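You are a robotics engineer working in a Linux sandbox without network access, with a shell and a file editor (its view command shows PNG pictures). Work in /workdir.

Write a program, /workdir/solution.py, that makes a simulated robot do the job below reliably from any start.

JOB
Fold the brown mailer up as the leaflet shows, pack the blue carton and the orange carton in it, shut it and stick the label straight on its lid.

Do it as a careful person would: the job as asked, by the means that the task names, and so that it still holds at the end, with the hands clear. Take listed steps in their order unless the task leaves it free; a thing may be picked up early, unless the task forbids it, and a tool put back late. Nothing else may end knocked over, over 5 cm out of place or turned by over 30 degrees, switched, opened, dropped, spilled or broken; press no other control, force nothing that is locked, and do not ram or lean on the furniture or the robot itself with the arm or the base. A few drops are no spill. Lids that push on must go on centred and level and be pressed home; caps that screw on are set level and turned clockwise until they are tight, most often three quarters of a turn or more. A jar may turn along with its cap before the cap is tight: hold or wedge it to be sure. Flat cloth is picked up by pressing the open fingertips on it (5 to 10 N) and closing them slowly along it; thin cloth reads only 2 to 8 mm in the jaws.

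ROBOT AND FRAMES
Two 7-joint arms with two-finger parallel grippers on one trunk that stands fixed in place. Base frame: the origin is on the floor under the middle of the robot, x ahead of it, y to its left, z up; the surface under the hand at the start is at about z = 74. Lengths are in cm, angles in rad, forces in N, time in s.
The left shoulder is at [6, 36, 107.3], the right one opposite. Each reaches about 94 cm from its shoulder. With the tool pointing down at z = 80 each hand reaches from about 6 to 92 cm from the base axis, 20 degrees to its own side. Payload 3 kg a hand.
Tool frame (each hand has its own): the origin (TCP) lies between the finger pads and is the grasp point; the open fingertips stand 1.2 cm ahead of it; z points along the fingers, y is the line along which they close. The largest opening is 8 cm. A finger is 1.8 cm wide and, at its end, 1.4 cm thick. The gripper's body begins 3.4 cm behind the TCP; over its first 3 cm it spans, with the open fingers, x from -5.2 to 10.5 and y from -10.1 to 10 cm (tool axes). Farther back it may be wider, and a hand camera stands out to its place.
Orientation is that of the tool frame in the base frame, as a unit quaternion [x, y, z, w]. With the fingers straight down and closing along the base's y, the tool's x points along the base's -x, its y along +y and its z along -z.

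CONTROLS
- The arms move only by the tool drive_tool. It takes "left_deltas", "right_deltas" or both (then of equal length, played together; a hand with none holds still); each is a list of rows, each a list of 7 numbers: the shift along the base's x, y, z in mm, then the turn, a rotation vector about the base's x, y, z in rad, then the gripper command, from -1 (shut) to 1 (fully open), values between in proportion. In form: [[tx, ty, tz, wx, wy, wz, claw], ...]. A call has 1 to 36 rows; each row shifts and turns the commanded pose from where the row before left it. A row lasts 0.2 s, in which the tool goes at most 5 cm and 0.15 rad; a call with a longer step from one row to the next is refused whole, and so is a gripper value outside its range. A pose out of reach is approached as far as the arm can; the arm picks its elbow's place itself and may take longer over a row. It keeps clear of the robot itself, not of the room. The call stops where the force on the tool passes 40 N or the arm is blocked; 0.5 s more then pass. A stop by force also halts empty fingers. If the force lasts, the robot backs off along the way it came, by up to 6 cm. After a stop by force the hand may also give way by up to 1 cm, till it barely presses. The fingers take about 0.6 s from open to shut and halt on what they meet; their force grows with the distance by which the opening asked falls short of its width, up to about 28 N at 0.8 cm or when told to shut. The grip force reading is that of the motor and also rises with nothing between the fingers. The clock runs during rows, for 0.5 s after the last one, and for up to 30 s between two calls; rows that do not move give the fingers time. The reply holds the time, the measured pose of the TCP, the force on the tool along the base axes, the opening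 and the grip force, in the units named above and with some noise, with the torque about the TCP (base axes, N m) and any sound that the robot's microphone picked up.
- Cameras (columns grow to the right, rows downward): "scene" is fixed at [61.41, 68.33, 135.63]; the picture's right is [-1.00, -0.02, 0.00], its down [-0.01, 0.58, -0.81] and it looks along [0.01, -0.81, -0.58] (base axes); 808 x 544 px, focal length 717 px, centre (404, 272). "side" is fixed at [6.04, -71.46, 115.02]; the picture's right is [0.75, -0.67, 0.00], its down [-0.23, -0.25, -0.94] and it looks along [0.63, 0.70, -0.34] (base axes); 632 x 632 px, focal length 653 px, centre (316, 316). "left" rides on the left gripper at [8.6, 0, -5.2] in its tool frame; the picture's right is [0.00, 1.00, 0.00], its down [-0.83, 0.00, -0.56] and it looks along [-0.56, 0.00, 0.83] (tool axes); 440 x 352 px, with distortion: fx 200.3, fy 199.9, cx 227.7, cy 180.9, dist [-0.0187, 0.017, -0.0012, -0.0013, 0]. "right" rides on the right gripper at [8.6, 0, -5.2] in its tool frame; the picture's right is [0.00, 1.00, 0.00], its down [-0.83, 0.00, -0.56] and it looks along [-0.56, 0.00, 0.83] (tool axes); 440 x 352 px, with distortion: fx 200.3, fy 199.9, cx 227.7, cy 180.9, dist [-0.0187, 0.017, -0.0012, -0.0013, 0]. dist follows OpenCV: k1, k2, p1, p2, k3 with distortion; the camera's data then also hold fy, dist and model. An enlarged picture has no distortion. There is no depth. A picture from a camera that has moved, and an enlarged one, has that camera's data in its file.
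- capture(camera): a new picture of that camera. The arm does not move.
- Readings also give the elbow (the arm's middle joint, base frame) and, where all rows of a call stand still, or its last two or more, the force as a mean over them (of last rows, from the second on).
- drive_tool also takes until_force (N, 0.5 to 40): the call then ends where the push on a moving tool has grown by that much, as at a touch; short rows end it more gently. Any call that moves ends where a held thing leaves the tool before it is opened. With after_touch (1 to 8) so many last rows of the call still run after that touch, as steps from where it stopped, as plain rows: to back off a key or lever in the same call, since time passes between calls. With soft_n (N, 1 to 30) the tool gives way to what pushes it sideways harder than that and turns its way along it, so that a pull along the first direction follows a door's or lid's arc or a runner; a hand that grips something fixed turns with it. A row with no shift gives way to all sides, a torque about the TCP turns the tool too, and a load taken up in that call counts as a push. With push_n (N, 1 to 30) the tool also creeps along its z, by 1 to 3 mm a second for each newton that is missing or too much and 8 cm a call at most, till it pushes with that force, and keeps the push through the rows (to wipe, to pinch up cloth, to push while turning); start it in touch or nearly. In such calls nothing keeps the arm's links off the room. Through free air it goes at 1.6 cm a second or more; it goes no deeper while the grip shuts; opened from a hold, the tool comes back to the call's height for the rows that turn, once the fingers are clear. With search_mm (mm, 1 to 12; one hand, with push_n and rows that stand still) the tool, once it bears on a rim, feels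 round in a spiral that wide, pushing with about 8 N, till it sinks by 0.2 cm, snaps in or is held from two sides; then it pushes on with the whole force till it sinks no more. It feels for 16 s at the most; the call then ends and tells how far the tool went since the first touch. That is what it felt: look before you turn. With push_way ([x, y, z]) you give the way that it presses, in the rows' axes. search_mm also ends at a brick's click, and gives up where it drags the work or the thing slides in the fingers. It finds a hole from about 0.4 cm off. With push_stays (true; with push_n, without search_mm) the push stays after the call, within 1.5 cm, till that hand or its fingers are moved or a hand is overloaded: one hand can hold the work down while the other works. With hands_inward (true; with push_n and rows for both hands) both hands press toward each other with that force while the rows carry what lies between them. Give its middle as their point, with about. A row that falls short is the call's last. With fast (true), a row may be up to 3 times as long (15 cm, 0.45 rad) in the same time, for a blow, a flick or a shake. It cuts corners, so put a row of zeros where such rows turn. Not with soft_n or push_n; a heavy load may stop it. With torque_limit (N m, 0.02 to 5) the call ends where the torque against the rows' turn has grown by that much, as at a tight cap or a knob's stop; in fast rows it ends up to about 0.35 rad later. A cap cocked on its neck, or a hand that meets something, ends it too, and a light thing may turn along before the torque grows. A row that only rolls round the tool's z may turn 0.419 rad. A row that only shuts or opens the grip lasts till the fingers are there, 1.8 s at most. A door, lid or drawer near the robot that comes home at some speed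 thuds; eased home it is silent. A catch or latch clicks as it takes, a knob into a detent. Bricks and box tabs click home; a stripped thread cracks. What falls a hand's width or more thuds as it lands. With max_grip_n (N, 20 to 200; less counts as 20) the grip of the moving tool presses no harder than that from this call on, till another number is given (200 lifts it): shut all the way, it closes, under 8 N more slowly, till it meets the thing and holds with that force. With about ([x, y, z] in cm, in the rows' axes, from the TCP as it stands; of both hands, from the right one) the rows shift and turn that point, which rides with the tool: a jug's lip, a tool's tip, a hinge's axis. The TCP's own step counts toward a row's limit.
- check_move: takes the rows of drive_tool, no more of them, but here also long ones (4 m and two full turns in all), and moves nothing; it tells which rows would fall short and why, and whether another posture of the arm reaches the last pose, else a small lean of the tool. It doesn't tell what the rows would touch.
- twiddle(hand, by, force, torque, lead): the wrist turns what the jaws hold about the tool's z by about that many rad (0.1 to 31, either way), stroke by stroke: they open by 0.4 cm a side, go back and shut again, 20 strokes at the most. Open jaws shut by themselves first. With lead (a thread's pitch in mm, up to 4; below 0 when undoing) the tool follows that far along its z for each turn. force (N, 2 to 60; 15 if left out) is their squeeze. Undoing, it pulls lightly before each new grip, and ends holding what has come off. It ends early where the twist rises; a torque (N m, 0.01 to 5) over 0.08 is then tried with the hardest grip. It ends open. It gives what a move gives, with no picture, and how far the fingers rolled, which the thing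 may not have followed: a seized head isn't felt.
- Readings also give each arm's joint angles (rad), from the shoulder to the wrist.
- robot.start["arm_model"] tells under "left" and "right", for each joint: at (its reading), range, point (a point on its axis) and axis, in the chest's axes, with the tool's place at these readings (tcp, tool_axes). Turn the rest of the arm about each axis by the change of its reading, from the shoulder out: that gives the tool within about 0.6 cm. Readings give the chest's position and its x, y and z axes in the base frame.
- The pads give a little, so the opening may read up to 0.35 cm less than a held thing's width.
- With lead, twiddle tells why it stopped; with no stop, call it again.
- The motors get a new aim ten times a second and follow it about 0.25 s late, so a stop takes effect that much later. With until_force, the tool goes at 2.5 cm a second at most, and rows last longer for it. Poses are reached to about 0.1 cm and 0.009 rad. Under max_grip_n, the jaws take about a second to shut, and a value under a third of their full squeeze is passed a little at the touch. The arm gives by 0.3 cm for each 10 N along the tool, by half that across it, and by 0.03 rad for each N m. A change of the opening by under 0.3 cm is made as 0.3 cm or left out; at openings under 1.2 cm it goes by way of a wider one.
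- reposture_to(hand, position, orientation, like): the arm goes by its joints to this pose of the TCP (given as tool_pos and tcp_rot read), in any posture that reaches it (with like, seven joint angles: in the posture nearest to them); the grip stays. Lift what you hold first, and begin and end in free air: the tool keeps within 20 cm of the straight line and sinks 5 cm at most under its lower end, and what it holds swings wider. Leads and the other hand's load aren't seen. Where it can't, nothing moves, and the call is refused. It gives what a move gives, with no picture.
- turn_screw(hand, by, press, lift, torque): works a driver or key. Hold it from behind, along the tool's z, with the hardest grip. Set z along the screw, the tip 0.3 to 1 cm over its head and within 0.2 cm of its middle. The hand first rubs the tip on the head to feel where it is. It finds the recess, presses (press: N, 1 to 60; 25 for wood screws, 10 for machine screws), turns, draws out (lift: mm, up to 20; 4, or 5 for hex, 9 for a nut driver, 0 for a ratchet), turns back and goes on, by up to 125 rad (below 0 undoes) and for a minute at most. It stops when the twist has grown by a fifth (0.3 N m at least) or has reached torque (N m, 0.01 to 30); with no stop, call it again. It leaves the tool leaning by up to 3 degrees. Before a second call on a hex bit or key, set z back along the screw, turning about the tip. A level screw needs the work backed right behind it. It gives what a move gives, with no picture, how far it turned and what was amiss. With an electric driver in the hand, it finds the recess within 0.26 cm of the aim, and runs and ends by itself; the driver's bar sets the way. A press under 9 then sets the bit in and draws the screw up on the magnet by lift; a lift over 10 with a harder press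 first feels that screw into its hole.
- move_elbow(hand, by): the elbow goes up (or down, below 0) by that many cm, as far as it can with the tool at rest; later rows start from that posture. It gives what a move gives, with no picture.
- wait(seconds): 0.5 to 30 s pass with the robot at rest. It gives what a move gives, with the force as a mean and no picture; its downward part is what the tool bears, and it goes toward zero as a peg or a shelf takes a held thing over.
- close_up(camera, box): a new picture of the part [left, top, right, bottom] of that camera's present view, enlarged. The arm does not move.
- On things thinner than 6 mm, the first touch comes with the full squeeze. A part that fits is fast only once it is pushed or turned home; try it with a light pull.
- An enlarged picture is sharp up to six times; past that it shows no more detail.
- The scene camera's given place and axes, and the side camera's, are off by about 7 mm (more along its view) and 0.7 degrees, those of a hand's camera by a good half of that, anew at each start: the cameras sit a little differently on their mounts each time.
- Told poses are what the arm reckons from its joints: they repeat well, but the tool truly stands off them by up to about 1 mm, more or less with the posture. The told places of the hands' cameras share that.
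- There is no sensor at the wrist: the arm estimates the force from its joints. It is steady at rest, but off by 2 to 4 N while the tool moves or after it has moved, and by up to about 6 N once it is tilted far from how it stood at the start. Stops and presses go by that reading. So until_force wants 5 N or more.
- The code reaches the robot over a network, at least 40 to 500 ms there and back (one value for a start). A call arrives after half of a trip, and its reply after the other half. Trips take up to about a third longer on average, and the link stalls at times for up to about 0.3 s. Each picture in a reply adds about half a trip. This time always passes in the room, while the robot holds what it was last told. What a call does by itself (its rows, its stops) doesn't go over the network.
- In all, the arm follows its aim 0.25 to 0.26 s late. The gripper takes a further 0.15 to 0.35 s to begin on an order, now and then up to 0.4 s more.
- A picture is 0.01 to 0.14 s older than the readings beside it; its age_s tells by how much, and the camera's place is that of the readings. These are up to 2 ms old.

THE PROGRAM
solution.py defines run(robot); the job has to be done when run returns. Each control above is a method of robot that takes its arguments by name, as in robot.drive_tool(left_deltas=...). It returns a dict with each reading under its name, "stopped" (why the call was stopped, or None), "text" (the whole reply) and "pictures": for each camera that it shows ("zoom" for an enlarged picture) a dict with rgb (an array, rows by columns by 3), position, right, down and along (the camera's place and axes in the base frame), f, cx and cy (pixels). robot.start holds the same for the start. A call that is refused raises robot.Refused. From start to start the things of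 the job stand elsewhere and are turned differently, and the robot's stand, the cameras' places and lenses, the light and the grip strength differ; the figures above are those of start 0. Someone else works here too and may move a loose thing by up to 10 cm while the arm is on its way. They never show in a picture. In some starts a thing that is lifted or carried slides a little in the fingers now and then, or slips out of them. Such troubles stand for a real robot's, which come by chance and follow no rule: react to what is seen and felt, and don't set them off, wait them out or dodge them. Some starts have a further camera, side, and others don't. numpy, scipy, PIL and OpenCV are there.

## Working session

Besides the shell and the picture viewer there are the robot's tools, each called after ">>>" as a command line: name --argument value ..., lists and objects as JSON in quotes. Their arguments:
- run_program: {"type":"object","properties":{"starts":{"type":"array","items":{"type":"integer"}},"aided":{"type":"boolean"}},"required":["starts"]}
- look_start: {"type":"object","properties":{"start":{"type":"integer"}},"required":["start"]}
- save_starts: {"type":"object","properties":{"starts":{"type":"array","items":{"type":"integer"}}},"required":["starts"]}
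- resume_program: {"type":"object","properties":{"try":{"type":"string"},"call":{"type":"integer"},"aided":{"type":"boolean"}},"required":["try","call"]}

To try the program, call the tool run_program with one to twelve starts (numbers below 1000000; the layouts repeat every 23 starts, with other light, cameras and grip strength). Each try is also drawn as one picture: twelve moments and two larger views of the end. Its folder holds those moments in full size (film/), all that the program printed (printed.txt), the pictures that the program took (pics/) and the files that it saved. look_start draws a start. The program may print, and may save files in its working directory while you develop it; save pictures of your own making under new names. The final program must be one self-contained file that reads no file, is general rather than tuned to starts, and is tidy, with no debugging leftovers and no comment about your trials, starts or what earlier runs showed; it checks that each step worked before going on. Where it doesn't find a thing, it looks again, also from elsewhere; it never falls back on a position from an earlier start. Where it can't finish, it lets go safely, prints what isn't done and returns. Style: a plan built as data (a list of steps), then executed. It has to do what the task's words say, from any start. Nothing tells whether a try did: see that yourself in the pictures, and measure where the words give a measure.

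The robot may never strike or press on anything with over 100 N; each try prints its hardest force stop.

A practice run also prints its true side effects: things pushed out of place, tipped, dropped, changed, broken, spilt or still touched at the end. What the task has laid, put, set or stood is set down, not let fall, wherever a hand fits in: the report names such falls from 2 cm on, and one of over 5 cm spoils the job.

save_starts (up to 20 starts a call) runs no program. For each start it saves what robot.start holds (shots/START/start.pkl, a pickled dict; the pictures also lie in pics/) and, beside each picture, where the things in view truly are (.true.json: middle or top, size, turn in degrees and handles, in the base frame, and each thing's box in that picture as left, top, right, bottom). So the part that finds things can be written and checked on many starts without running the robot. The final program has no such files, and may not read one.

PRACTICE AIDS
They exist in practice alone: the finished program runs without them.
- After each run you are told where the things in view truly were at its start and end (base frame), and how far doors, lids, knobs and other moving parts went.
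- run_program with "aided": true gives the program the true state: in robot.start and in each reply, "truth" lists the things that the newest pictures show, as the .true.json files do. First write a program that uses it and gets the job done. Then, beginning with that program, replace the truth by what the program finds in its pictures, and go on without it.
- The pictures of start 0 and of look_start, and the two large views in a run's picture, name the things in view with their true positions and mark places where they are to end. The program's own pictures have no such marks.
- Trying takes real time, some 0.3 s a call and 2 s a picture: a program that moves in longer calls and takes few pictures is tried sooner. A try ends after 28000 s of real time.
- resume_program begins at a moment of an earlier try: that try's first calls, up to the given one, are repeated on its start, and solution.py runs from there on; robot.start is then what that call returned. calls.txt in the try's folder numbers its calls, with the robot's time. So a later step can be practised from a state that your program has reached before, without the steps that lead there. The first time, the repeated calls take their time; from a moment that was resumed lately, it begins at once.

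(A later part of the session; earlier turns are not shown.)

```bash
cd /workdir && wc -l src/*.py && cat src/p9.py && cat src/p5.py
```

```text
  116 src/p1.py
   70 src/p2.py
  168 src/p3.py
  186 src/p4.py
  128 src/p5.py
  215 src/p6.py
  201 src/p7.py
  602 src/p8.py
   73 src/p9.py
 1759 total

# ---------------------------------------------------------------- the plan

Step = namedtuple("Step", "title action done place tries", defaults=(None, 3))


def make_plan(job):
    """The steps in their order: the action, the test that it has been achieved, and the mailer's place for it."""
    def folded(least, *panels):
        return lambda: all(job.box.get(panel, 0) > least for panel in panels)

    def stands(wall):
        return lambda: wall in job.creased and job.box[wall] > 78

    plan = [Step("find the things", job.survey, lambda: bool(job.places))]
    plan += [Step(f"move the {colour} carton aside", partial(job.park, colour), partial(job.out_of_the_way, colour),
                  tries=5) for colour in CARTON_SLOTS]
    plan += [
        Step("slide the mailer to the table's edge", job.slide, partial(job.is_at, "edge", 0.9, 2.5, 4.5), tries=8),
        Step("fold the front wall up", job.fold_front, stands("front")),
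        Step("raise the back wall", job.raise_back, folded(28, "back")),
        Step("fold the back wall up", job.fold_back, stands("back")),
        Step("draw the mailer to the bench", partial(job.carry, "bench"), partial(job.is_at, "bench", 2, 3, 5)),
    ]
    plan += [Step(f"fold the {side} ears in", partial(job.fold_ears, side),
                  folded(62, f"{side} front ear", f"{side} back ear"), "bench") for side in HANDS[::-1]]
    plan += [Step(f"fold and lock the {side} side", partial(job.fold_side, side),
                  partial(job.side_is_locked, side), "bench") for side in HANDS]
    plan += [Step(f"pack the {colour} carton", partial(job.pack, colour), partial(job.is_packed, colour), "packing", 6)
             for colour in CARTON_SLOTS]
    plan += [Step(f"fold the {side} wing", partial(job.fold_wing, side), folded(62, f"{side} wing"), "bench")
             for side in HANDS]
    plan += [
        Step("draw the mailer to the middle", partial(job.carry, "closing"), partial(job.is_at, "closing", 2, 2.5, 7)),
        Step("kink the tuck flap", job.kink_tuck, folded(17, "tuck"), "closing"),
        Step("fold the tuck flap", job.fold_tuck, folded(38, "tuck"), "closing"),
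        Step("shut the lid", job.shut_lid, folded(82, "lid")),
        Step("stick the label on", job.stick_label, job.label_is_on),
    ]
    return plan


def carry_out(job, step):
    """Try a step until it is seen to be achieved."""
    for _ in range(step.tries):
        if step.done():
            return
        try:
            if step.place and not job.is_at(step.place):
                job.carry(step.place)
                job.look()
            step.action()
        except Trouble as trouble:
            print(f"Could not {step.title} this time: {trouble}.")
            job.let_go()
        if job.box:
            job.look()
    if not step.done():
        raise Trouble("every try has failed")


def run(robot):
    job = Job(robot)
    plan = make_plan(job)
    for number, step in enumerate(plan):
        try:
            carry_out(job, step)
        except Trouble as trouble:
            print(f"Stopped: {trouble}. Not done: {'; '.join(step.title for step in plan[number:])}.")
            with suppress(Trouble):
                job.let_go()
            return
    print("The mailer is folded, packed, shut and labelled.")

# ---------------------------------------------------------------- the arms

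ROW_TIME = 0.2
ROWS_PER_CALL = 36


def shoulder(hand):
    return vec(6, -36 * SIGN[hand])


def spare_reach(hand, pose):
    """How much farther from the shoulder the wrist could go."""
    x, y, z = pose.rot.inv().apply(vec(*shoulder(hand), 107.3) - pose.at).T
    return 71.9 - np.hypot(np.hypot(x, y) - 8.8, z + 21)


def blend(hand, first, last, share):
    """A pose on the way between two poses; the fingers take their last opening at once."""
    start, end = yaw_and_lean(hand, first.rot), yaw_and_lean(hand, last.rot)
    return Pose(first.at + (last.at - first.at) * share,
                attitude(*(start + (end - start) * share)), last.gap)


def duration(hand, first, last, speed, spin):
    turns = [blend(hand, first, last, share).rot for share in np.linspace(0, 1, 7)]
    sharpest = max((b * a.inv()).magnitude() for a, b in zip(turns, turns[1:]))
    return max(np.linalg.norm(last.at - first.at) / speed, math.degrees(sharpest) * 6 / spin)


def row(first, last):
    shift, turn = (last.at - first.at) * 10, (last.rot * first.rot.inv()).as_rotvec()
    return [float(value) for value in (*shift, *turn, np.clip(last.gap / 4 - 1, -1, 1))]


class Arms:
    """Takes the hands through poses of the base frame and keeps the newest readings."""

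    def __init__(self, robot):
        self.robot, self.reading, self.clicks = robot, robot.start, 0
        self.aim = {hand: self.pose(hand) for hand in HANDS}
        self.kept_shut, self.pushes = None, {}

    def pose(self, hand):
        return Pose(vec(*self.reading[f"{hand}_tool_pos"]),
                    Rotation.from_quat(self.reading[f"{hand}_tcp_rot"]),
                    self.reading[f"{hand}_grip_width"])

    def settle(self, hand):
        """Count the next rows from where the hand really is."""
        self.aim[hand] = self.pose(hand).opened(self.aim[hand].gap)

    def call(self, control, **arguments):
        """Run one control; returns why it ended early, if it did."""
        try:
            reply = control(**arguments)
        except self.robot.Refused as refusal:
            raise Trouble(f"the robot refused: {refusal}") from None
        self.reading = {**self.reading, **reply}
        self.clicks += str(reply.get("heard")).count("click")
        return reply["stopped"] or ("a pose is out of reach" if "out of reach" in reply["text"] else None)

    def move(self, ways, speed=22, spin=42, dwell=0, **options):
        """Take each hand through its list of poses, the hands keeping step with each other."""
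        ways = {hand: [pose.opened(0) for pose in way] if hand == self.kept_shut else way
                for hand, way in ways.items()}
        track = [{hand: self.aim[hand] for hand in ways}]
        self.pushes = {hand: force for hand, force in self.pushes.items() if hand not in ways}
        for index in range(max(map(len, ways.values()))):
            legs = {hand: (hand, track[-1][hand], way[min(index, len(way) - 1)])
                    for hand, way in ways.items()}
            seconds = max(duration(*leg, speed, spin) for leg in legs.values())
            track += [{hand: blend(*leg, share) for hand, leg in legs.items()}
                      for share in steps(0, 1, ROW_TIME / max(seconds, 1e-3))[1:]]
        track += track[-1:] * round(dwell / ROW_TIME)
        for first in range(0, len(track) - 1, ROWS_PER_CALL):
            part = track[first:first + ROWS_PER_CALL + 1]
            rows = {f"{hand}_deltas": [row(a[hand], b[hand]) for a, b in zip(part, part[1:])]
                    for hand in ways}
            stop = self.call(self.robot.drive_tool, **rows, **options)
            self.aim.update(part[-1])
            if stop:
                for hand in ways:
                    self.settle(hand)
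                if "left the tool" not in stop:
                    raise Trouble(stop)
                rest = track[first + int(re.search(r"row (\d+)", stop)[1]):]
                self.move({hand: [poses[hand] for poses in rest] for hand in ways},
                          speed, spin, **options)
                return

    def feel(self, hand, goal, speed=1.5):
        """Move toward the goal until the hand meets something; tells whether it did."""
        try:
            self.move({hand: [goal]}, speed, until_force=6)
        except Trouble:
            return True
        return False

    def press(self, hand, force, seconds):
        """Push down with this force, and keep pushing after the call."""
        rows = [row(self.aim[hand], self.aim[hand])] * min(round(seconds / ROW_TIME), ROWS_PER_CALL)
        stop = self.call(self.robot.drive_tool, **{f"{hand}_deltas": rows}, push_n=force,
                         push_way=[0, 0, -1], push_stays=True)
        self.settle(hand)
        if stop:
            raise Trouble(stop)
        self.pushes[hand] = force

    def ease_off(self, hand, rise=2.5):
        """End a push by lifting the hand."""
        self.move({hand: [self.aim[hand].shifted(z=rise)]}, 10, dwell=0.2)
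        self.settle(hand)

    def square_elbow(self, hand):
        """Bring the elbow back over the line from shoulder to hand, if it has drifted."""
        if abs(self.reading[f"{hand}_joint angles"][2]) > 0.45:
            self.reposture(hand, self.aim[hand])

    def reposture(self, hand, pose, swivel=0):
        """Go to the pose with the elbow over the line from shoulder to hand, or swivelled inward from there."""
        out = pose.at[:2] - shoulder(hand)
        bearing = math.atan2(out[1], out[0])
        roll = bearing - math.radians(yaw_and_lean(hand, pose.rot)[0])
        like = [SIGN[hand] * bearing + swivel, 0.2, -swivel, 1.95, 0, 1.0, SIGN[hand] * roll]
        self.call(self.robot.reposture_to, hand=hand, position=pose.at.tolist(),
                  orientation=pose.rot.as_quat().tolist(), like=like)
        self.settle(hand)
```

```bash
cd /workdir && sed -n 1,420p src/p8.py
```

```text
# ---------------------------------------------------------------- the job

TABLE_HEIGHT = 74.0
HOME_X = 63.0
CARTON_SLOTS = {"blue": -4.0, "orange": 2.5}
LABEL_X = 3.0
SIDE_CREASES = ("outer", "top", "inner")
TUCKING = ((46, 87), (50, 90), (54, 98), (58, 107), (62, 114), (65, 114), (68, 108), (72, 102))


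class Job:
    """What is known of the things on the table, and the actions that fold and pack the mailer."""

    def __init__(self, robot):
        self.robot, self.arms = robot, Arms(robot)
        self.mounts, self.views, self.overviews = {}, [], 0
        self.box, self.cartons, self.label = {}, {}, None
        self.table = self.obstacles = self.keep_out = None
        self.places, self.clicks_before = {}, {}
        self.parked, self.creased, self.locked, self.packed = set(), set(), set(), set()

    # ------------------------------------------------ moving in the mailer's frame

    def move(self, hand, way, other_way=None, **options):
        """Move one hand, or both, through right-hand poses of the mailer's frame."""
        frame, ways = Frame(**self.box), {hand: way, OTHER[hand]: other_way}
        self.arms.move({hand: [frame.pose(pose.on(hand)) for pose in way]
                        for hand, way in ways.items() if way}, **options)

    def here(self, hand):
        return Frame(**self.box).local_pose(self.arms.aim[hand]).on(hand)

    def go_home(self):
        """Both hands go up, out and to where their cameras see the mailer."""
        middle = Frame(**self.box).point(SPIN_CENTRE)[1] if self.box else 0
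        frame, ways = Frame(HOME_X, np.clip(middle, -26, 10), TABLE_HEIGHT, FACING), {}
        for hand in HANDS:
            now = frame.local_pose(self.arms.aim[hand]).on(hand)
            raised = now.level(max(now.at[2], 14))
            ways[hand] = [frame.pose(pose.on(hand))
                          for pose in (raised, raised.shifted(x=max(20 - raised.at[0], 0)), HOME)]
        try:
            self.arms.move(ways, dwell=0.2)
        except Trouble:
            self.let_go()
            for hand in HANDS:
                self.arms.reposture(hand, ways[hand][-1])
            self.arms.move({hand: way[-1:] for hand, way in ways.items()}, dwell=0.2)
        for hand in HANDS:
            self.arms.settle(hand)
            self.arms.square_elbow(hand)

    def let_go(self):
        """Lower a held carton, open the fingers and draw each low hand back, last the one that holds the card down."""
        for hand, force in list(self.arms.pushes.items()):
            with suppress(Trouble):
                self.arms.press(hand, force, 1)
        self.arms.settle("right")
        if self.holds_carton():
            self.arms.feel("right", self.arms.aim["right"].level(TABLE_HEIGHT + 1), 2.5)
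        for hand in sorted(HANDS, key=self.arms.pushes.__contains__):
            self.arms.settle(hand)
            now = self.arms.pose(hand)
            if now.at[2] < TABLE_HEIGHT + 18:
                gap = min(now.gap + 1.5, 8) if now.gap > 0.15 else 0
                with suppress(Trouble):
                    self.arms.move({hand: [now.opened(gap)]}, dwell=0.6)
                    self.arms.move({hand: [Pose(now.at - 8 * now.rot.apply(Z), now.rot, gap)]}, 8)
                self.arms.settle(hand)

    def hold_down(self, hand, pose, force=16):
        self.confirm(hand)
        self.land(hand, pose, force)

    def land(self, hand, pose, force):
        """Land the open fingertips on the card and keep it pressed to the table."""
        self.move(hand, [pose.shifted(z=0.6)], speed=8)
        self.arms.feel(hand, Frame(**self.box).pose(pose.shifted(z=-0.6).on(hand)))
        self.arms.press(hand, force, 1)

    def take_wall(self, hand, grip, other_way=None):
        """Come from above and in front, and shut the fingers on the front wall."""
        before = grip.shifted(y=-2).opened(6)
        self.move(hand, [before.shifted(x=8, z=12), before.shifted(z=7)], other_way)
        self.confirm(hand)
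        self.move(hand, [before, grip.opened(2)], speed=10)
        self.move(hand, [grip], dwell=0.2)
        if not 0.08 < self.arms.pose(hand).gap < 0.7:
            raise Trouble("the front wall is not between the fingers")

    def leave_wall(self, hand):
        grip = self.here(hand).opened(2)
        self.move(hand, [grip], dwell=0.4)
        self.move(hand, [grip.shifted(y=-0.3, z=3.2), grip.shifted(y=-2, z=7)], speed=12)

    # ------------------------------------------------ looking

    def capture(self, camera):
        self.arms.call(self.robot.capture, camera=camera)
        return View(camera, self.arms.reading["pictures"][camera], self.mounts.get(camera, np.zeros(6)))

    def overview(self):
        """Pictures of the whole table from several places, each time from new ones."""
        views = [self.capture("scene")]
        sway = (0, 8, -8)[self.overviews % 3]
        self.overviews += 1
        for x, y, z, yaw, lean in ((48, 26, 35, 0, 0), (60, 28, 33, 45, 0), (63, 21, 32, 100, 12)):
            self.arms.move({hand: [Pose(vec(x + sway / 2, sway - 5 - s * y, TABLE_HEIGHT + z),
                                        attitude(s * yaw, 0, s * lean), 8)] for hand, s in SIGN.items()},
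                           dwell=0.2)
            views += [self.capture(hand) for hand in HANDS]
        return views

    def survey(self):
        """Find the things, the table and what is in the way, and choose where to work."""
        views = self.overview()
        self.box = find_mailer(views, dict(z=TABLE_HEIGHT, yaw=0), 180)
        self.go_home()
        views += [self.capture(hand) for hand in HANDS]
        self.calibrate(views)
        self.table, edge = find_table(views, TABLE_HEIGHT)
        around = self.table & (room_left(footprint(mailer_solids(self.box))) > 1.5)
        self.cartons = {colour: find_carton(views, colour, TABLE_HEIGHT, around) for colour in CARTON_SLOTS}
        self.label = find_label(views, TABLE_HEIGHT, around)
        cartons = footprint([block(*CARTON)(carton)[0] for carton in self.cartons.values()])
        hidden = around & (from_above(views, "table", TABLE_HEIGHT) == 0) & (room_left(cartons) > 2.5)
        self.obstacles = (ndimage.binary_opening(hidden, iterations=2)
                          | footprint(block(*LABEL, 0)(self.label) + feeder_top(self.label)))
        site, bench, self.keep_out = choose_sites(self.box, edge, self.table, self.obstacles, self.cartons)
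        self.places = dict(edge=site, bench=bench, packing=bench, closing=closing_place(site, bench, self.obstacles))

    def calibrate(self, views):
        """Fit the flat mailer, and with it the cameras' mounts, to the pictures."""
        fit, match = fit_outline(views, [view.mask("card") for view in views], mailer_solids, self.box,
                                 dict(x=2, y=2, yaw=4) | mount_errors(views, 0.4), (14, 10, 6, 4, 3, 2, 2))
        if match < 0.5:
            raise Trouble("the mailer's outline is not as expected")
        self.box = {name: fit[name] for name in self.box}
        for view in views:
            view.mount = self.mounts[view.camera] = view.mount + [fit[view.camera, i] for i in range(6)]

    def look(self):
        """Measure the mailer's place and folds; if it is not found, search the table and look again."""
        loose = [name for name in PANELS if name in self.box and name not in self.locked]
        for least in (0.55, 0.45, 0.35):
            self.go_home()
            self.views = [self.capture(hand) for hand in HANDS]
            box, match = track_mailer(self.views, self.box, loose)
            if match > least:
                self.box = box
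                return self.note_locks()
            self.box = find_mailer(self.overview(), self.box, 80 if loose else 180)
        raise Trouble("the mailer does not look as it should")

    def note_locks(self):
        """A locked side no longer moves, and with two of them neither do the front and back walls."""
        sides = [side for side in HANDS if self.side_is_locked(side)]
        self.locked = {f"{side} {name}" for side in sides for name in (*SIDE_CREASES, "front ear", "back ear")}
        self.locked |= {"front", "back"} if len(sides) == 2 else set()
        self.box.update(dict.fromkeys(self.locked, 90))

    def confirm(self, *hands):
        """Make sure, just before a touch, that the mailer is still where it was."""
        box, match = fit_mailer([self.capture(hand) for hand in hands], self.box, ())
        if match < 0.25 or not is_near(box, self.box, 0.9, 0.9, 4):
            raise Trouble("the mailer has moved")

    def is_at(self, place, along=2.2, across=4, turned=8):
        return is_near(self.box, self.places[place], along, across, turned)

    # ------------------------------------------------ cartons

    def room(self):
        return room_left(self.obstacles | raised_panels(self.box))

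    def make_room(self, carton):
        """Draw the mailer aside if the carton lies too close to its walls for the hand."""
        if (raised_panels(self.box) & (np.linalg.norm(GRID - [carton["x"], carton["y"]], axis=2) < 11)).any():
            self.places["packing"] = dict(self.places["bench"], y=self.box["y"] + 11)
            self.go_home()
            self.carry("packing")
            self.look()

    def pick(self, colour):
        """Take the carton, looking at it from close above until it is seen to stay; returns the grip."""
        for _ in range(4):
            before = self.cartons[colour]
            self.make_room(before)
            above = Frame(**before).pose(carton_grip(before, self.room())).opened(8).shifted(z=10)
            self.arms.move({"right": [above.level(self.arms.aim["right"].at[2]), above]}, dwell=0.2)
            carton = self.cartons[colour] = self.find_again(colour)
            if math.hypot(carton["x"] - before["x"], carton["y"] - before["y"]) < 2:
                grip = carton_grip(carton, self.room())
                self.grasp(Frame(**carton).pose(grip), 2.4)
                return grip
            self.arms.move({"right": [self.arms.aim["right"].level(TABLE_HEIGHT + HOME.at[2])]})
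        raise Trouble("the carton does not stay in one place")

    def pick_inside(self, colour, grip):
        """Take hold again of a carton that has slipped into the mailer."""
        self.move("right", [grip.shifted(y=-2).level(z).opened(8) for z in (20, 13)], dwell=0.2)
        x, _, _ = find_packed([self.capture("right")], colour, self.box)
        grip = grip.shifted(x=np.clip(x, -3, 3) - grip.at[0])
        self.move("right", [grip.level(8).opened(grip.gap + 1.8)])
        self.grasp(Frame(**self.box).pose(grip), 1.8)

    def grasp(self, pose, play):
        wide, tight = pose.opened(min(pose.gap + play, 8)), pose.opened(pose.gap - 0.8)
        self.arms.move({"right": [wide.shifted(z=1.8)]}, 12)
        if self.arms.feel("right", wide, 2.5):
            raise Trouble("a finger has landed on the carton")
        self.arms.move({"right": [tight]}, dwell=0.4)
        self.arms.move({"right": [tight.shifted(z=1.5)]}, 10)
        self.check_carton_held()

    def find_again(self, colour):
        """Where the carton is now, seen from the right hand or else in an overview."""
        around = self.table & ~self.obstacles & ~footprint(mailer_solids(self.box))
        try:
            return find_carton([self.capture("right")], colour, TABLE_HEIGHT, around)
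        except Trouble:
            self.go_home()
            carton = find_carton(self.overview(), colour, TABLE_HEIGHT, around)
            self.go_home()
            return carton

    def holds_carton(self):
        return self.arms.pose("right").gap > max(self.arms.aim["right"].gap + 0.3, CARTON[0] - 0.5)

    def check_carton_held(self):
        if not self.holds_carton():
            raise Trouble("the carton is not in the fingers")

    def set_down(self, pose):
        self.check_carton_held()
        self.arms.move({"right": [pose.shifted(z=1.2)]}, 8)
        self.check_carton_held()
        self.arms.feel("right", pose.shifted(z=-0.8))
        landed = self.arms.aim["right"].opened(min(pose.gap + 1.5, 8))
        self.arms.move({"right": [landed]}, dwell=0.4)
        self.arms.move({"right": [landed.shifted(z=2.5)]}, 10)

    def out_of_the_way(self, colour):
        return colour in self.parked or lies_clear(self.cartons[colour], self.keep_out)

    def park(self, colour, grip=None):
        """Put the carton on the nearest free spot that the work does not need."""
        grip, room = grip or self.pick(colour), self.room()
        held = self.arms.aim["right"].shifted(z=1.5)
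        place, _ = parking_place(colour, self.cartons, self.keep_out, self.table, room)
        goals = [Frame(**dict(place, yaw=place["yaw"] + turn)).pose(grip).opened(held.gap) for turn in (0, 180)]
        goal = max(goals, key=lambda goal: min(comfort("right", goal, room), 1) - (goal.rot * held.rot.inv()).magnitude() / 9)
        self.arms.move({"right": [held, goal.shifted(z=3)]})
        self.check_carton_held()
        self.cartons[colour] = place
        self.set_down(goal)
        self.parked.add(colour)

    def is_inside(self, colour):
        return area_seen(self.views, colour, self.box, rectangle(-7.5, 7.5, -5, 5), CARD + CARTON[2]) > 5

    def is_packed(self, colour):
        return colour in self.packed and self.is_inside(colour)

    def fetch(self, colour, goal):
        """Carry the carton low round the lid, then over the side wall to above its goal."""
        grip = self.pick(colour)
        if grip.at[2] < 2 or grip.gap > CARTON[0]:
            self.park(colour, grip)
            raise Trouble("the carton had to be laid out better first")
        held = self.here("right").level(4.8)
        x, y, z = held.at
        self.move("right", [held, held._replace(at=vec(max(x, 25), min(y, 13), z)), goal._replace(at=vec(25, -3, z))])
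        self.check_carton_held()
        self.confirm("left")
        self.move("right", [goal._replace(at=vec(20, -2, 8.7)), goal.shifted(y=-1.2).level(8.7), goal.level(7)])

    def pack(self, colour):
        """Lower the carton in where the fingers have room, and push it on to its place."""
        slot = CARTON_SLOTS[colour]
        goal = Pose(vec(np.clip(slot, -2.5, 2.5), -0.2, 2 + CARD), stance(), CARTON[0] - 0.8)
        if self.is_inside(colour):
            self.pick_inside(colour, goal.opened(CARTON[0]))
        else:
            self.fetch(colour, goal)
        self.set_down(Frame(**self.box).pose(goal))
        self.packed.add(colour)
        if slot < goal.at[0]:
            pusher = goal.opened(0).shifted(x=4.3, z=0.2)
            self.move("right", [pusher.shifted(z=2.5), pusher, pusher.shifted(x=slot + 3.65 - pusher.at[0]),
                                pusher.shifted(x=-1.5)], speed=8)
        self.move("right", [self.here("right").level(8), goal.shifted(y=-2).level(14).opened(8)])

    # ------------------------------------------------ the folds

    def slide(self):
        """Cage the flat mailer between two fingertips and slide it toward the table's edge."""
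        cage, route = choose_slide(self.box, self.places["edge"], room_left(self.obstacles))

        def poses(states, slack):
            holds = {hand: in_nook(states, *hold, slack) for hand, hold in cage.items()}
            return {hand: [hold._replace(at=at) for at in hold.at] for hand, hold in holds.items()}

        for hand in set(HANDS) - set(cage):
            self.arms.move({hand: [Pose(vec(45, -40 * SIGN[hand], TABLE_HEIGHT + 32), attitude(45 * SIGN[hand]), 8)]})
        self.arms.move({hand: [pose.shifted(z=17), pose.shifted(z=9)] for hand, (pose,) in poses(route[:1], 0.9).items()})
        self.confirm(*cage)
        landing = poses([self.box], 0.9)
        self.arms.move({hand: [pose.shifted(z=0.55)] for hand, (pose,) in landing.items()}, 12)
        rises = {}
        for hand, (pose,) in landing.items():
            self.arms.feel(hand, pose.shifted(z=-0.55), 0.6)
            rises[hand] = max(self.arms.pose(hand).at[2] - pose.at[2], 0.04) + SOLE_CLEARANCE
            self.arms.move({hand: [pose.shifted(z=rises[hand])]})
        if max(rises.values()) > 0.8 * CARD + SOLE_CLEARANCE:
            raise Trouble("a finger has landed on the mailer")
        self.arms.move({hand: [pose.shifted(z=rises[hand]) for pose in way + poses(route[-1:], 0.7)[hand]]
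                        for hand, way in poses(route, 0.2).items()}, 8)
        self.box.update(route[-1])

    def fold_front(self):
        """Fold the overhanging front wall well past upright, so that it springs back to upright."""
        hand, fold = "right" if self.box["y"] > 0 else "left", self.box.get("front", 0)
        rest, start = on_card(1.5, 1.5, stance(180, back=26)), ramp(fold - 12)
        self.move(hand, [start.shifted(10, -6, 16), start.shifted(0, -6, 10)],
                  [rest.shifted(10, 0, 14), rest.shifted(z=5)])
        self.hold_down(OTHER[hand], rest, 20)
        self.move(hand, [start.shifted(y=-4), start], speed=15)
        self.box.update({"front": 85, "left front ear": -15, "right front ear": -15})
        self.move(hand, [ramp(angle) for angle in steps(fold, 140, 10)], speed=8)
        self.arms.press(hand, 24, 7)
        self.creased.add("front")
        self.arms.ease_off(hand, 1.5)
        self.move(hand, [self.here(hand).shifted(0, -1.5, 1.5), ramp(80).shifted(0, -3, 6)], speed=12)
        self.arms.ease_off(OTHER[hand])

    def raise_back(self):
        """Tilt the mailer by its front wall, get a finger under the lid, and raise the back wall."""
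        grip, start = wall_grip(3, self.box["front"]), behind_lid(26)
        self.take_wall("left", grip, [Pose(vec(25, 14, 16), stance(), 0), start.shifted(7, 0, 4)])
        self.move("left", [grip.turned(about(Y, tilt), 20 * X) for tilt in (6, 12, 17)],
                  [start.shifted(x=6)], speed=8, dwell=0.4)
        self.box.update({"back": 42, "lid": 5, "left wing": 0, "right wing": 5})
        self.move("right", [start], speed=8)
        resting = grip.turned(about(X, 13), vec(0, -FLOOR_EDGE, -0.2))
        self.move("left", [resting], speed=5, dwell=0.2)
        self.move("left", [resting.opened(3)], dwell=0.4)
        self.move("left", [resting.opened(3).shifted(y=-1.5).level(10), ON_FLOOR.shifted(z=9)], speed=15)
        self.move("left", [ON_FLOOR.shifted(z=2.2)], speed=10)
        self.arms.feel("left", Frame(**self.box).pose(ON_FLOOR.shifted(z=-0.6).on("left")))
        self.arms.press("left", 16, 1.4)
        self.move("right", [*map(behind_lid, steps(26, 92, 9))], speed=10, dwell=2)
        self.move("right", [*map(behind_lid, steps(92, 36, 10)), behind_lid(34).shifted(x=8)], speed=12)
        self.arms.ease_off("left")

    def fold_back(self):
        """Bend the back wall over by the lid and press it down, so that it springs back to upright."""
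        first = max(self.box["back"] + self.box.get("lid", 0) / 2 - 14, 28)
        start = behind_lid(first)
        self.move("left", [ON_FLAP.shifted(z=10), ON_FLAP.shifted(z=5)],
                  [Pose(vec(26, 12, 18), stance(), 0), start.shifted(9, 0, 2)])
        self.hold_down("left", ON_FLAP, 20)
        self.box.update({"back": 86, "left back ear": -15, "right back ear": -15})
        self.move("right", [start.shifted(x=5), *map(behind_lid, steps(first, 145, 8))], speed=9)
        self.move("right", [*map(over_back_wall, (143, 151, 160))], speed=3, dwell=7)
        self.creased.add("back")
        self.move("right", [over_back_wall(140), *map(behind_lid, steps(130, 68, 10)), behind_lid(66).shifted(9, 0, 2)],
                  speed=12)
        self.arms.ease_off("left")

    def carry(self, place):
        """Draw the mailer to one of its places by the front wall."""
        hand, grip = "right" if self.box["y"] > -17 else "left", wall_grip(3, self.box["front"])
        self.take_wall(hand, grip)
        self.move(hand, [grip.shifted(z=0.3)], speed=5)
        self.box.update(self.places[place])
        self.move(hand, [grip.shifted(z=0.3), grip], speed=10, spin=20)
        self.leave_wall(hand)

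    def fold_ears(self, hand):
        """Sweep this side's ears inward, well past square, while the other hand holds its flap."""
        self.arms.reposture(hand, self.arms.aim[hand], swivel=0.5)
        self.move(OTHER[hand], [ON_FLAP.shifted(z=10), ON_FLAP.shifted(z=5)])
        self.hold_down(OTHER[hand], ON_FLAP)
        if self.box["back"] > 81:
            self.nudge_lid(hand, -1, 25)
        self.box.update({"back": 79, f"{hand} back ear": 86, f"{hand} front ear": 86})
        walls = {1: 79, -1: np.clip(self.box["front"], 78, 88)}
        start = on_ear(1, -30, walls[1])
        self.move(hand, [start.shifted(5, 0, 14), start.shifted(4, 0, 7)])
        self.move(hand, [start.shifted(x=4), start.shifted(x=2), start], speed=12)
        self.move(hand, [on_ear(1, fold, walls[1]) for fold in steps(-12.5, 150, 12.5)], speed=6, dwell=5)
        rest, start = on_ear(1, 78, walls[1]), on_ear(-1, -28, walls[-1])
        self.move(hand, [on_ear(1, fold, walls[1]) for fold in steps(150, 78, 18)]
                  + [rest.shifted(0, -0.5, 2), rest.shifted(1, -1.5, 7)], speed=12)
        self.move(hand, [start.shifted(0, -1, 8), start.shifted(y=-1), start])
        self.move(hand, [on_ear(-1, fold, walls[-1]) for fold in steps(-28, 145, 12)], speed=7, dwell=5)
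        self.move(hand, [on_ear(-1, fold, walls[-1]) for fold in steps(145, 70, 18)]
                  + [on_ear(-1, 70, walls[-1]).shifted(z=8)], speed=12)
        self.arms.ease_off(OTHER[hand])

    def side_turn(self, hand):
        """How far the side flap's three creases are folded in all."""
        return sum(self.box.get(f"{hand} {name}", 0) for name in SIDE_CREASES)

    def has_clicked(self, hand):
        return self.arms.clicks > self.clicks_before.get(hand, math.inf)

    def side_is_locked(self, hand):
        return self.has_clicked(hand) and self.side_turn(hand) > 240

    def fold_side(self, hand):
        """Fold the side flap over the ears, roll its inner wall down and lock it."""
        outer, turn = self.box.get(f"{hand} outer", 0), self.side_turn(hand)
        self.take_wall(OTHER[hand], SIDE_GRIP)
        if turn < 240:
            self.clicks_before[hand] = self.arms.clicks
            if self.side_is_locked(OTHER[hand]) or self.box.get("lid", 0) > 2:
                self.nudge_lid(hand, -1, 38)
```

```bash
cd /workdir && sed -n 420,602p src/p8.py
```

```text
                self.nudge_lid(hand, -1, 38)
            else:
                self.nudge_lid(hand, 1, 20)
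        self.box.update({f"{hand} {name}": 90 for name in SIDE_CREASES})
        if turn < 100:
            self.hook_flap(hand, (outer + turn) / 2)
        if turn < 240:
            start = flap_roll(80)
            self.move(hand, [start.shifted(4, 0, 4), start.shifted(4, 0, -1.2), start.shifted(-2, 0, -0.5),
                             *map(flap_roll, steps(115, 150, 12))], speed=12)
            self.move(hand, [flap_roll(turn) for turn in steps(150, 240, 7)], speed=5)
        else:
            self.move(hand, [astride_side(8.3, 0, 4).level(12), astride_side(8.3, 0, 4)], speed=12)
        self.lock_side(hand)

    def nudge_lid(self, hand, way, lean):
        """Push the lid forward, which rights the back wall, or backward, out of a flap's way."""
        start = lid_nudge(way, -20).shifted(y=3 * way)
        self.move(hand, [start.shifted(10, 0, 4), start.shifted(8, 0, 2), start])
        self.move(hand, [lid_nudge(way, angle) for angle in steps(-20, lean, 12)], speed=8, dwell=2)
        self.move(hand, [lid_nudge(way, angle) for angle in steps(lean, -15, 18)]
                  + [lid_nudge(way, -15).shifted(10, 0, 2)], speed=14)

    def hook_flap(self, hand, first):
        """Tilt the mailer to get a finger under the side flap, and bend the flap over the ears."""
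        tilt, pivot = max(14 - first, 0), 9 if self.side_is_locked(OTHER[hand]) else 20

        def finger(turn, angle):
            return flap_hook(turn).turned(about(Y, -angle), -pivot * X)

        def holder(angle):
            return SIDE_GRIP.turned(about(Y, angle), pivot * X)

        start = finger(first, tilt)
        self.move(hand, [start.shifted(4, 0, 7), start.shifted(4, 0, 2)])
        self.move(hand, [start.shifted(4, 0, -0.5)], [holder(angle) for angle in steps(0, tilt, 5)], speed=8, dwell=0.4)
        self.move(hand, [start.shifted(z=-0.5), start], speed=8)
        shares = steps(0, 1, 0.15)[1:]
        self.move(hand, [finger(first + 55 * share, tilt * (1 - share)) for share in shares],
                  [holder(tilt * (1 - share)) for share in shares], speed=6)
        self.move(hand, [flap_hook(turn) for turn in steps(first + 55, 190, 11)], speed=7, dwell=2)
        self.move(hand, [*map(flap_hook, steps(190, 100, 18)), flap_hook(100).shifted(2, 0, 3.5)], speed=12)

    def lock_side(self, hand):
        """Press the doubled wall's tabs home; if they do not click, again with the back wall righted."""
        holder = OTHER[hand]
        self.press_side(hand)
        if not self.has_clicked(hand):
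            self.leave_wall(holder)
            start = lid_nudge(1, -20).shifted(y=3)
            self.move(holder, [start.shifted(9, -8, 4), start.shifted(8, 0, 2), start])
            self.move(holder, [lid_nudge(1, angle) for angle in steps(-20, 14, 12)], speed=6)
            self.press_side(hand)
            self.move(holder, [lid_nudge(1, -15), lid_nudge(1, -15).shifted(10, 0, 2)], speed=12)
        self.move(hand, [self.here(hand).opened(7)], dwell=0.6)
        self.move(hand, [astride_side(8.5, 0, 7).level(10)], speed=12)
        if self.here(holder).at[2] < 6:
            self.leave_wall(holder)

    def press_side(self, hand):
        """Squeeze the doubled wall while rocking it, then press it down with the palm, at last with a loose grip."""
        self.move(hand, [astride_side(8.05, -2, 2.3)], speed=3, dwell=0.2)
        with suppress(Trouble):
            self.move(hand, [astride_side(8.2, 3, 1.2), astride_side(8.4, 7, 0.5), astride_side(8.5, 12, 0.3),
                             astride_side(8.5, 0, 0.3)], speed=1, spin=9)
        for gap in (0.7, 1.4):
            self.move(hand, [astride_side(8.5, 0, gap)], speed=3, spin=20, dwell=0.4)
            self.arms.press(hand, 28, 2.4)
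            self.arms.ease_off(hand, 0.7)
            if not self.has_clicked(hand):
                break

    def fold_wing(self, hand):
        """Sweep the wing forward and squeeze it against the lid."""
        start = on_wing(-25)
        self.take_wall(OTHER[hand], wall_grip(3),
                       [Pose(vec(27, 6, 22), stance(0, 20), 7), start.shifted(8, 0, 6)])
        self.box[f"{hand} wing"] = 85
        self.move(hand, [start.shifted(x=4), start], speed=12)
        self.move(hand, [on_wing(fold) for fold in steps(0, 135, 15)], speed=8)
        self.move(hand, [wing_squeeze(3.6), wing_squeeze(1.9)], speed=5, dwell=1.6)
        self.move(hand, [on_wing(130), on_wing(100), on_wing(70), on_wing(70).shifted(x=3)], speed=10)
        self.move(hand, [self.here(hand).shifted(x=10)], speed=15)
        self.leave_wall(OTHER[hand])

    def kink_tuck(self):
        """Take the tuck flap deep between the fingers and bend it forward."""
        fold = self.box.get("tuck", 0)
        start = tuck_grip(self.box.get("lid", 0), fold)
        self.move("left", [start.opened(8).shifted(x=10, z=7), start.opened(8).shifted(z=7)])
        self.confirm("left")
        self.box.update(lid=0, tuck=25)
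        self.move("left", [start.opened(8)], speed=8)
        self.move("left", [start], dwell=0.2)
        self.move("left", [tuck_grip(-2, angle).shifted(z=-0.3) for angle in steps(fold, 52, 9)],
                  speed=4, spin=20, dwell=2)
        self.move("left", [tuck_grip(-2, 40), tuck_grip(-2, 28)], speed=6)
        self.move("left", [tuck_grip(-2, 28).opened(8)], dwell=0.6)
        self.move("left", [tuck_grip(-2, 28).opened(8).shifted(y=-1.5, z=7)], speed=12)

    def fold_tuck(self):
        """Fold the kinked tuck flap down with the palm."""
        fold = self.box["tuck"]
        start = on_tuck_edge(self.box.get("lid", 0), fold).shifted(z=0.6)
        self.move("left", [start.shifted(x=10, z=6), start.shifted(z=6)])
        self.confirm("left")
        self.box.update(lid=2, tuck=48)
        self.move("left", [start], speed=8)
        self.move("left", [on_tuck_edge(4, angle) for angle in steps(fold + 10, 90, 9)], speed=3, dwell=1.6)
        self.move("left", [*(on_tuck_edge(4, angle) for angle in (75, 60, 45)), on_tuck_edge(4, 45).shifted(z=7)],
                  speed=10)

    def shut_lid(self):
        """Steer the tuck flap in behind the front wall, against a backstop, and press the lid home."""
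        lid, fold = self.box["lid"], self.box["tuck"] - 3
        marks = [(lid + 12 * share ** 1.5, fold + (84 - fold) * share) for share in steps(0, 1, 0.34)]
        marks += [(angle, 85) for angle in range(18, 43, 6) if angle > lid + 14]
        way = [steer(*mark, np.interp(mark[0], [0, 30], [10, 20])) for mark in marks]
        self.move("left", [way[0].shifted(8, 0.5, 5), way[0].shifted(0, 0.5, 4.2)],
                  [Pose(vec(26, 10, 18), stance(0, 20), 0), BACKSTOP.shifted(8, 3, 3), BACKSTOP.shifted(1, 2, 0)])
        self.confirm("left")
        self.box.update(lid=90, tuck=90)
        self.move("left", way, [BACKSTOP.shifted(1, 2, 0)] * min(len(way) - 1, 4) + [BACKSTOP], speed=6)
        self.move("left", [steer(angle, tuck) for angle, tuck in TUCKING if angle > marks[-1][0]], speed=3.5)
        self.move("left", [lid_push(lid) for lid in (72, 76, 80, 85, 89)], speed=5)
        self.move("left", [lid_push(89).level(12)], [BACKSTOP.shifted(1, 2, 0), BACKSTOP.shifted(10, 3, 6)], speed=10)
        thumb = Pose(vec(-1, -3.5, 6.65), stance(90), 0)
        self.move("left", [thumb.level(10), thumb], speed=6, dwell=2)

    # ------------------------------------------------ the label

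    def label_is_on(self):
        return all(area_seen([view], "white", self.box, rectangle(-1, 7, -5, 5), LID_HINGE[2]) > 22
                   for view in self.views)

    def see_label(self):
        """Look at the feeder from close above; tells whether the label lies on it."""
        above = Pose(vec(-2, -3, 14), about(X, 14) * stance(-90), 8)
        self.arms.move({"left": [Frame(**self.label).pose(above)]}, dwell=0.4)
        label = find_label_near(self.capture("left"), self.label)
        self.label = label or self.label
        return label is not None

    def take_label(self):
        """Pinch the label's overhanging end and peel it off its feeder."""
        if not self.see_label():
            self.go_home()
            self.label = find_label(self.overview(), TABLE_HEIGHT, self.table & ~raised_panels(self.box))
            self.go_home()
            if not self.see_label():
                raise Trouble("there is no label on the feeder")
        frame, before, pinched = Frame(**self.label), label_pinch(2, 2.8).shifted(y=-0.15), label_pinch(58, 0)
        for way, speed in (([before.shifted(y=-4, z=8), before.shifted(y=-4)], 22), ([before], 5),
                           ([label_pinch(22, 1.8), label_pinch(42, 1.3), label_pinch(58, 1.3)], 2), ([pinched], 2)):
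            self.arms.move({"left": [*map(frame.pose, way)]}, speed, dwell=0.2)
        self.arms.kept_shut = "left"
        self.arms.move({"left": [frame.pose(pinched.shifted(y=y, z=z)) for y, z in ((-0.4, 2.5), (-1.4, 5.5), (-3.4, 8.5))]}, 3)
        if self.see_label():
            self.arms.kept_shut = None
            raise Trouble("the label is still on its feeder")

    def stick_label(self):
        """Lay the label from its free end, hold it down, let go and press it on."""
        if not self.arms.kept_shut:
            self.take_label()
        laid = label_laying(1, -LABEL_X, 7.7)
        start = label_laying(0, -LABEL_X, 7.7)
        self.move("left", [Pose(vec(0, -3, 21), stance(90), 0), start.shifted(z=6)],
                  [dab(LABEL_X, 2.5).shifted(16, 6, 10)])
        self.confirm("left", "right")
        self.move("left", [start.shifted(z=1)], speed=8)
        self.move("left", [start, laid], speed=3)
        hold = dab(LABEL_X, 2.3)
        self.move("right", [hold.shifted(6, 3, 4), hold.shifted(z=1)])
        self.move("right", [hold.shifted(z=-0.25)], speed=2, dwell=0.6)
        opened, self.arms.kept_shut = laid.shifted(0, 0.55, 0.45).opened(1.4), None
        self.move("left", [opened], speed=2, dwell=0.6)
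        self.move("left", [opened.shifted(y=-3.5)], speed=2)
        self.move("left", [opened.shifted(0, -8, 5), HOME.opened(0)], speed=15)
        for x, y in ((0, 0), (0, -2.6), (-1.4, -2.6), (1.4, -2.6), (1.4, 2.6), (-1.4, 2.6)):
            press = dab(LABEL_X + x, y)
            self.move("right", [self.here("right").shifted(z=1), press.shifted(z=0.7), press.shifted(z=-0.3)],
                      speed=5, dwell=0.4)
```

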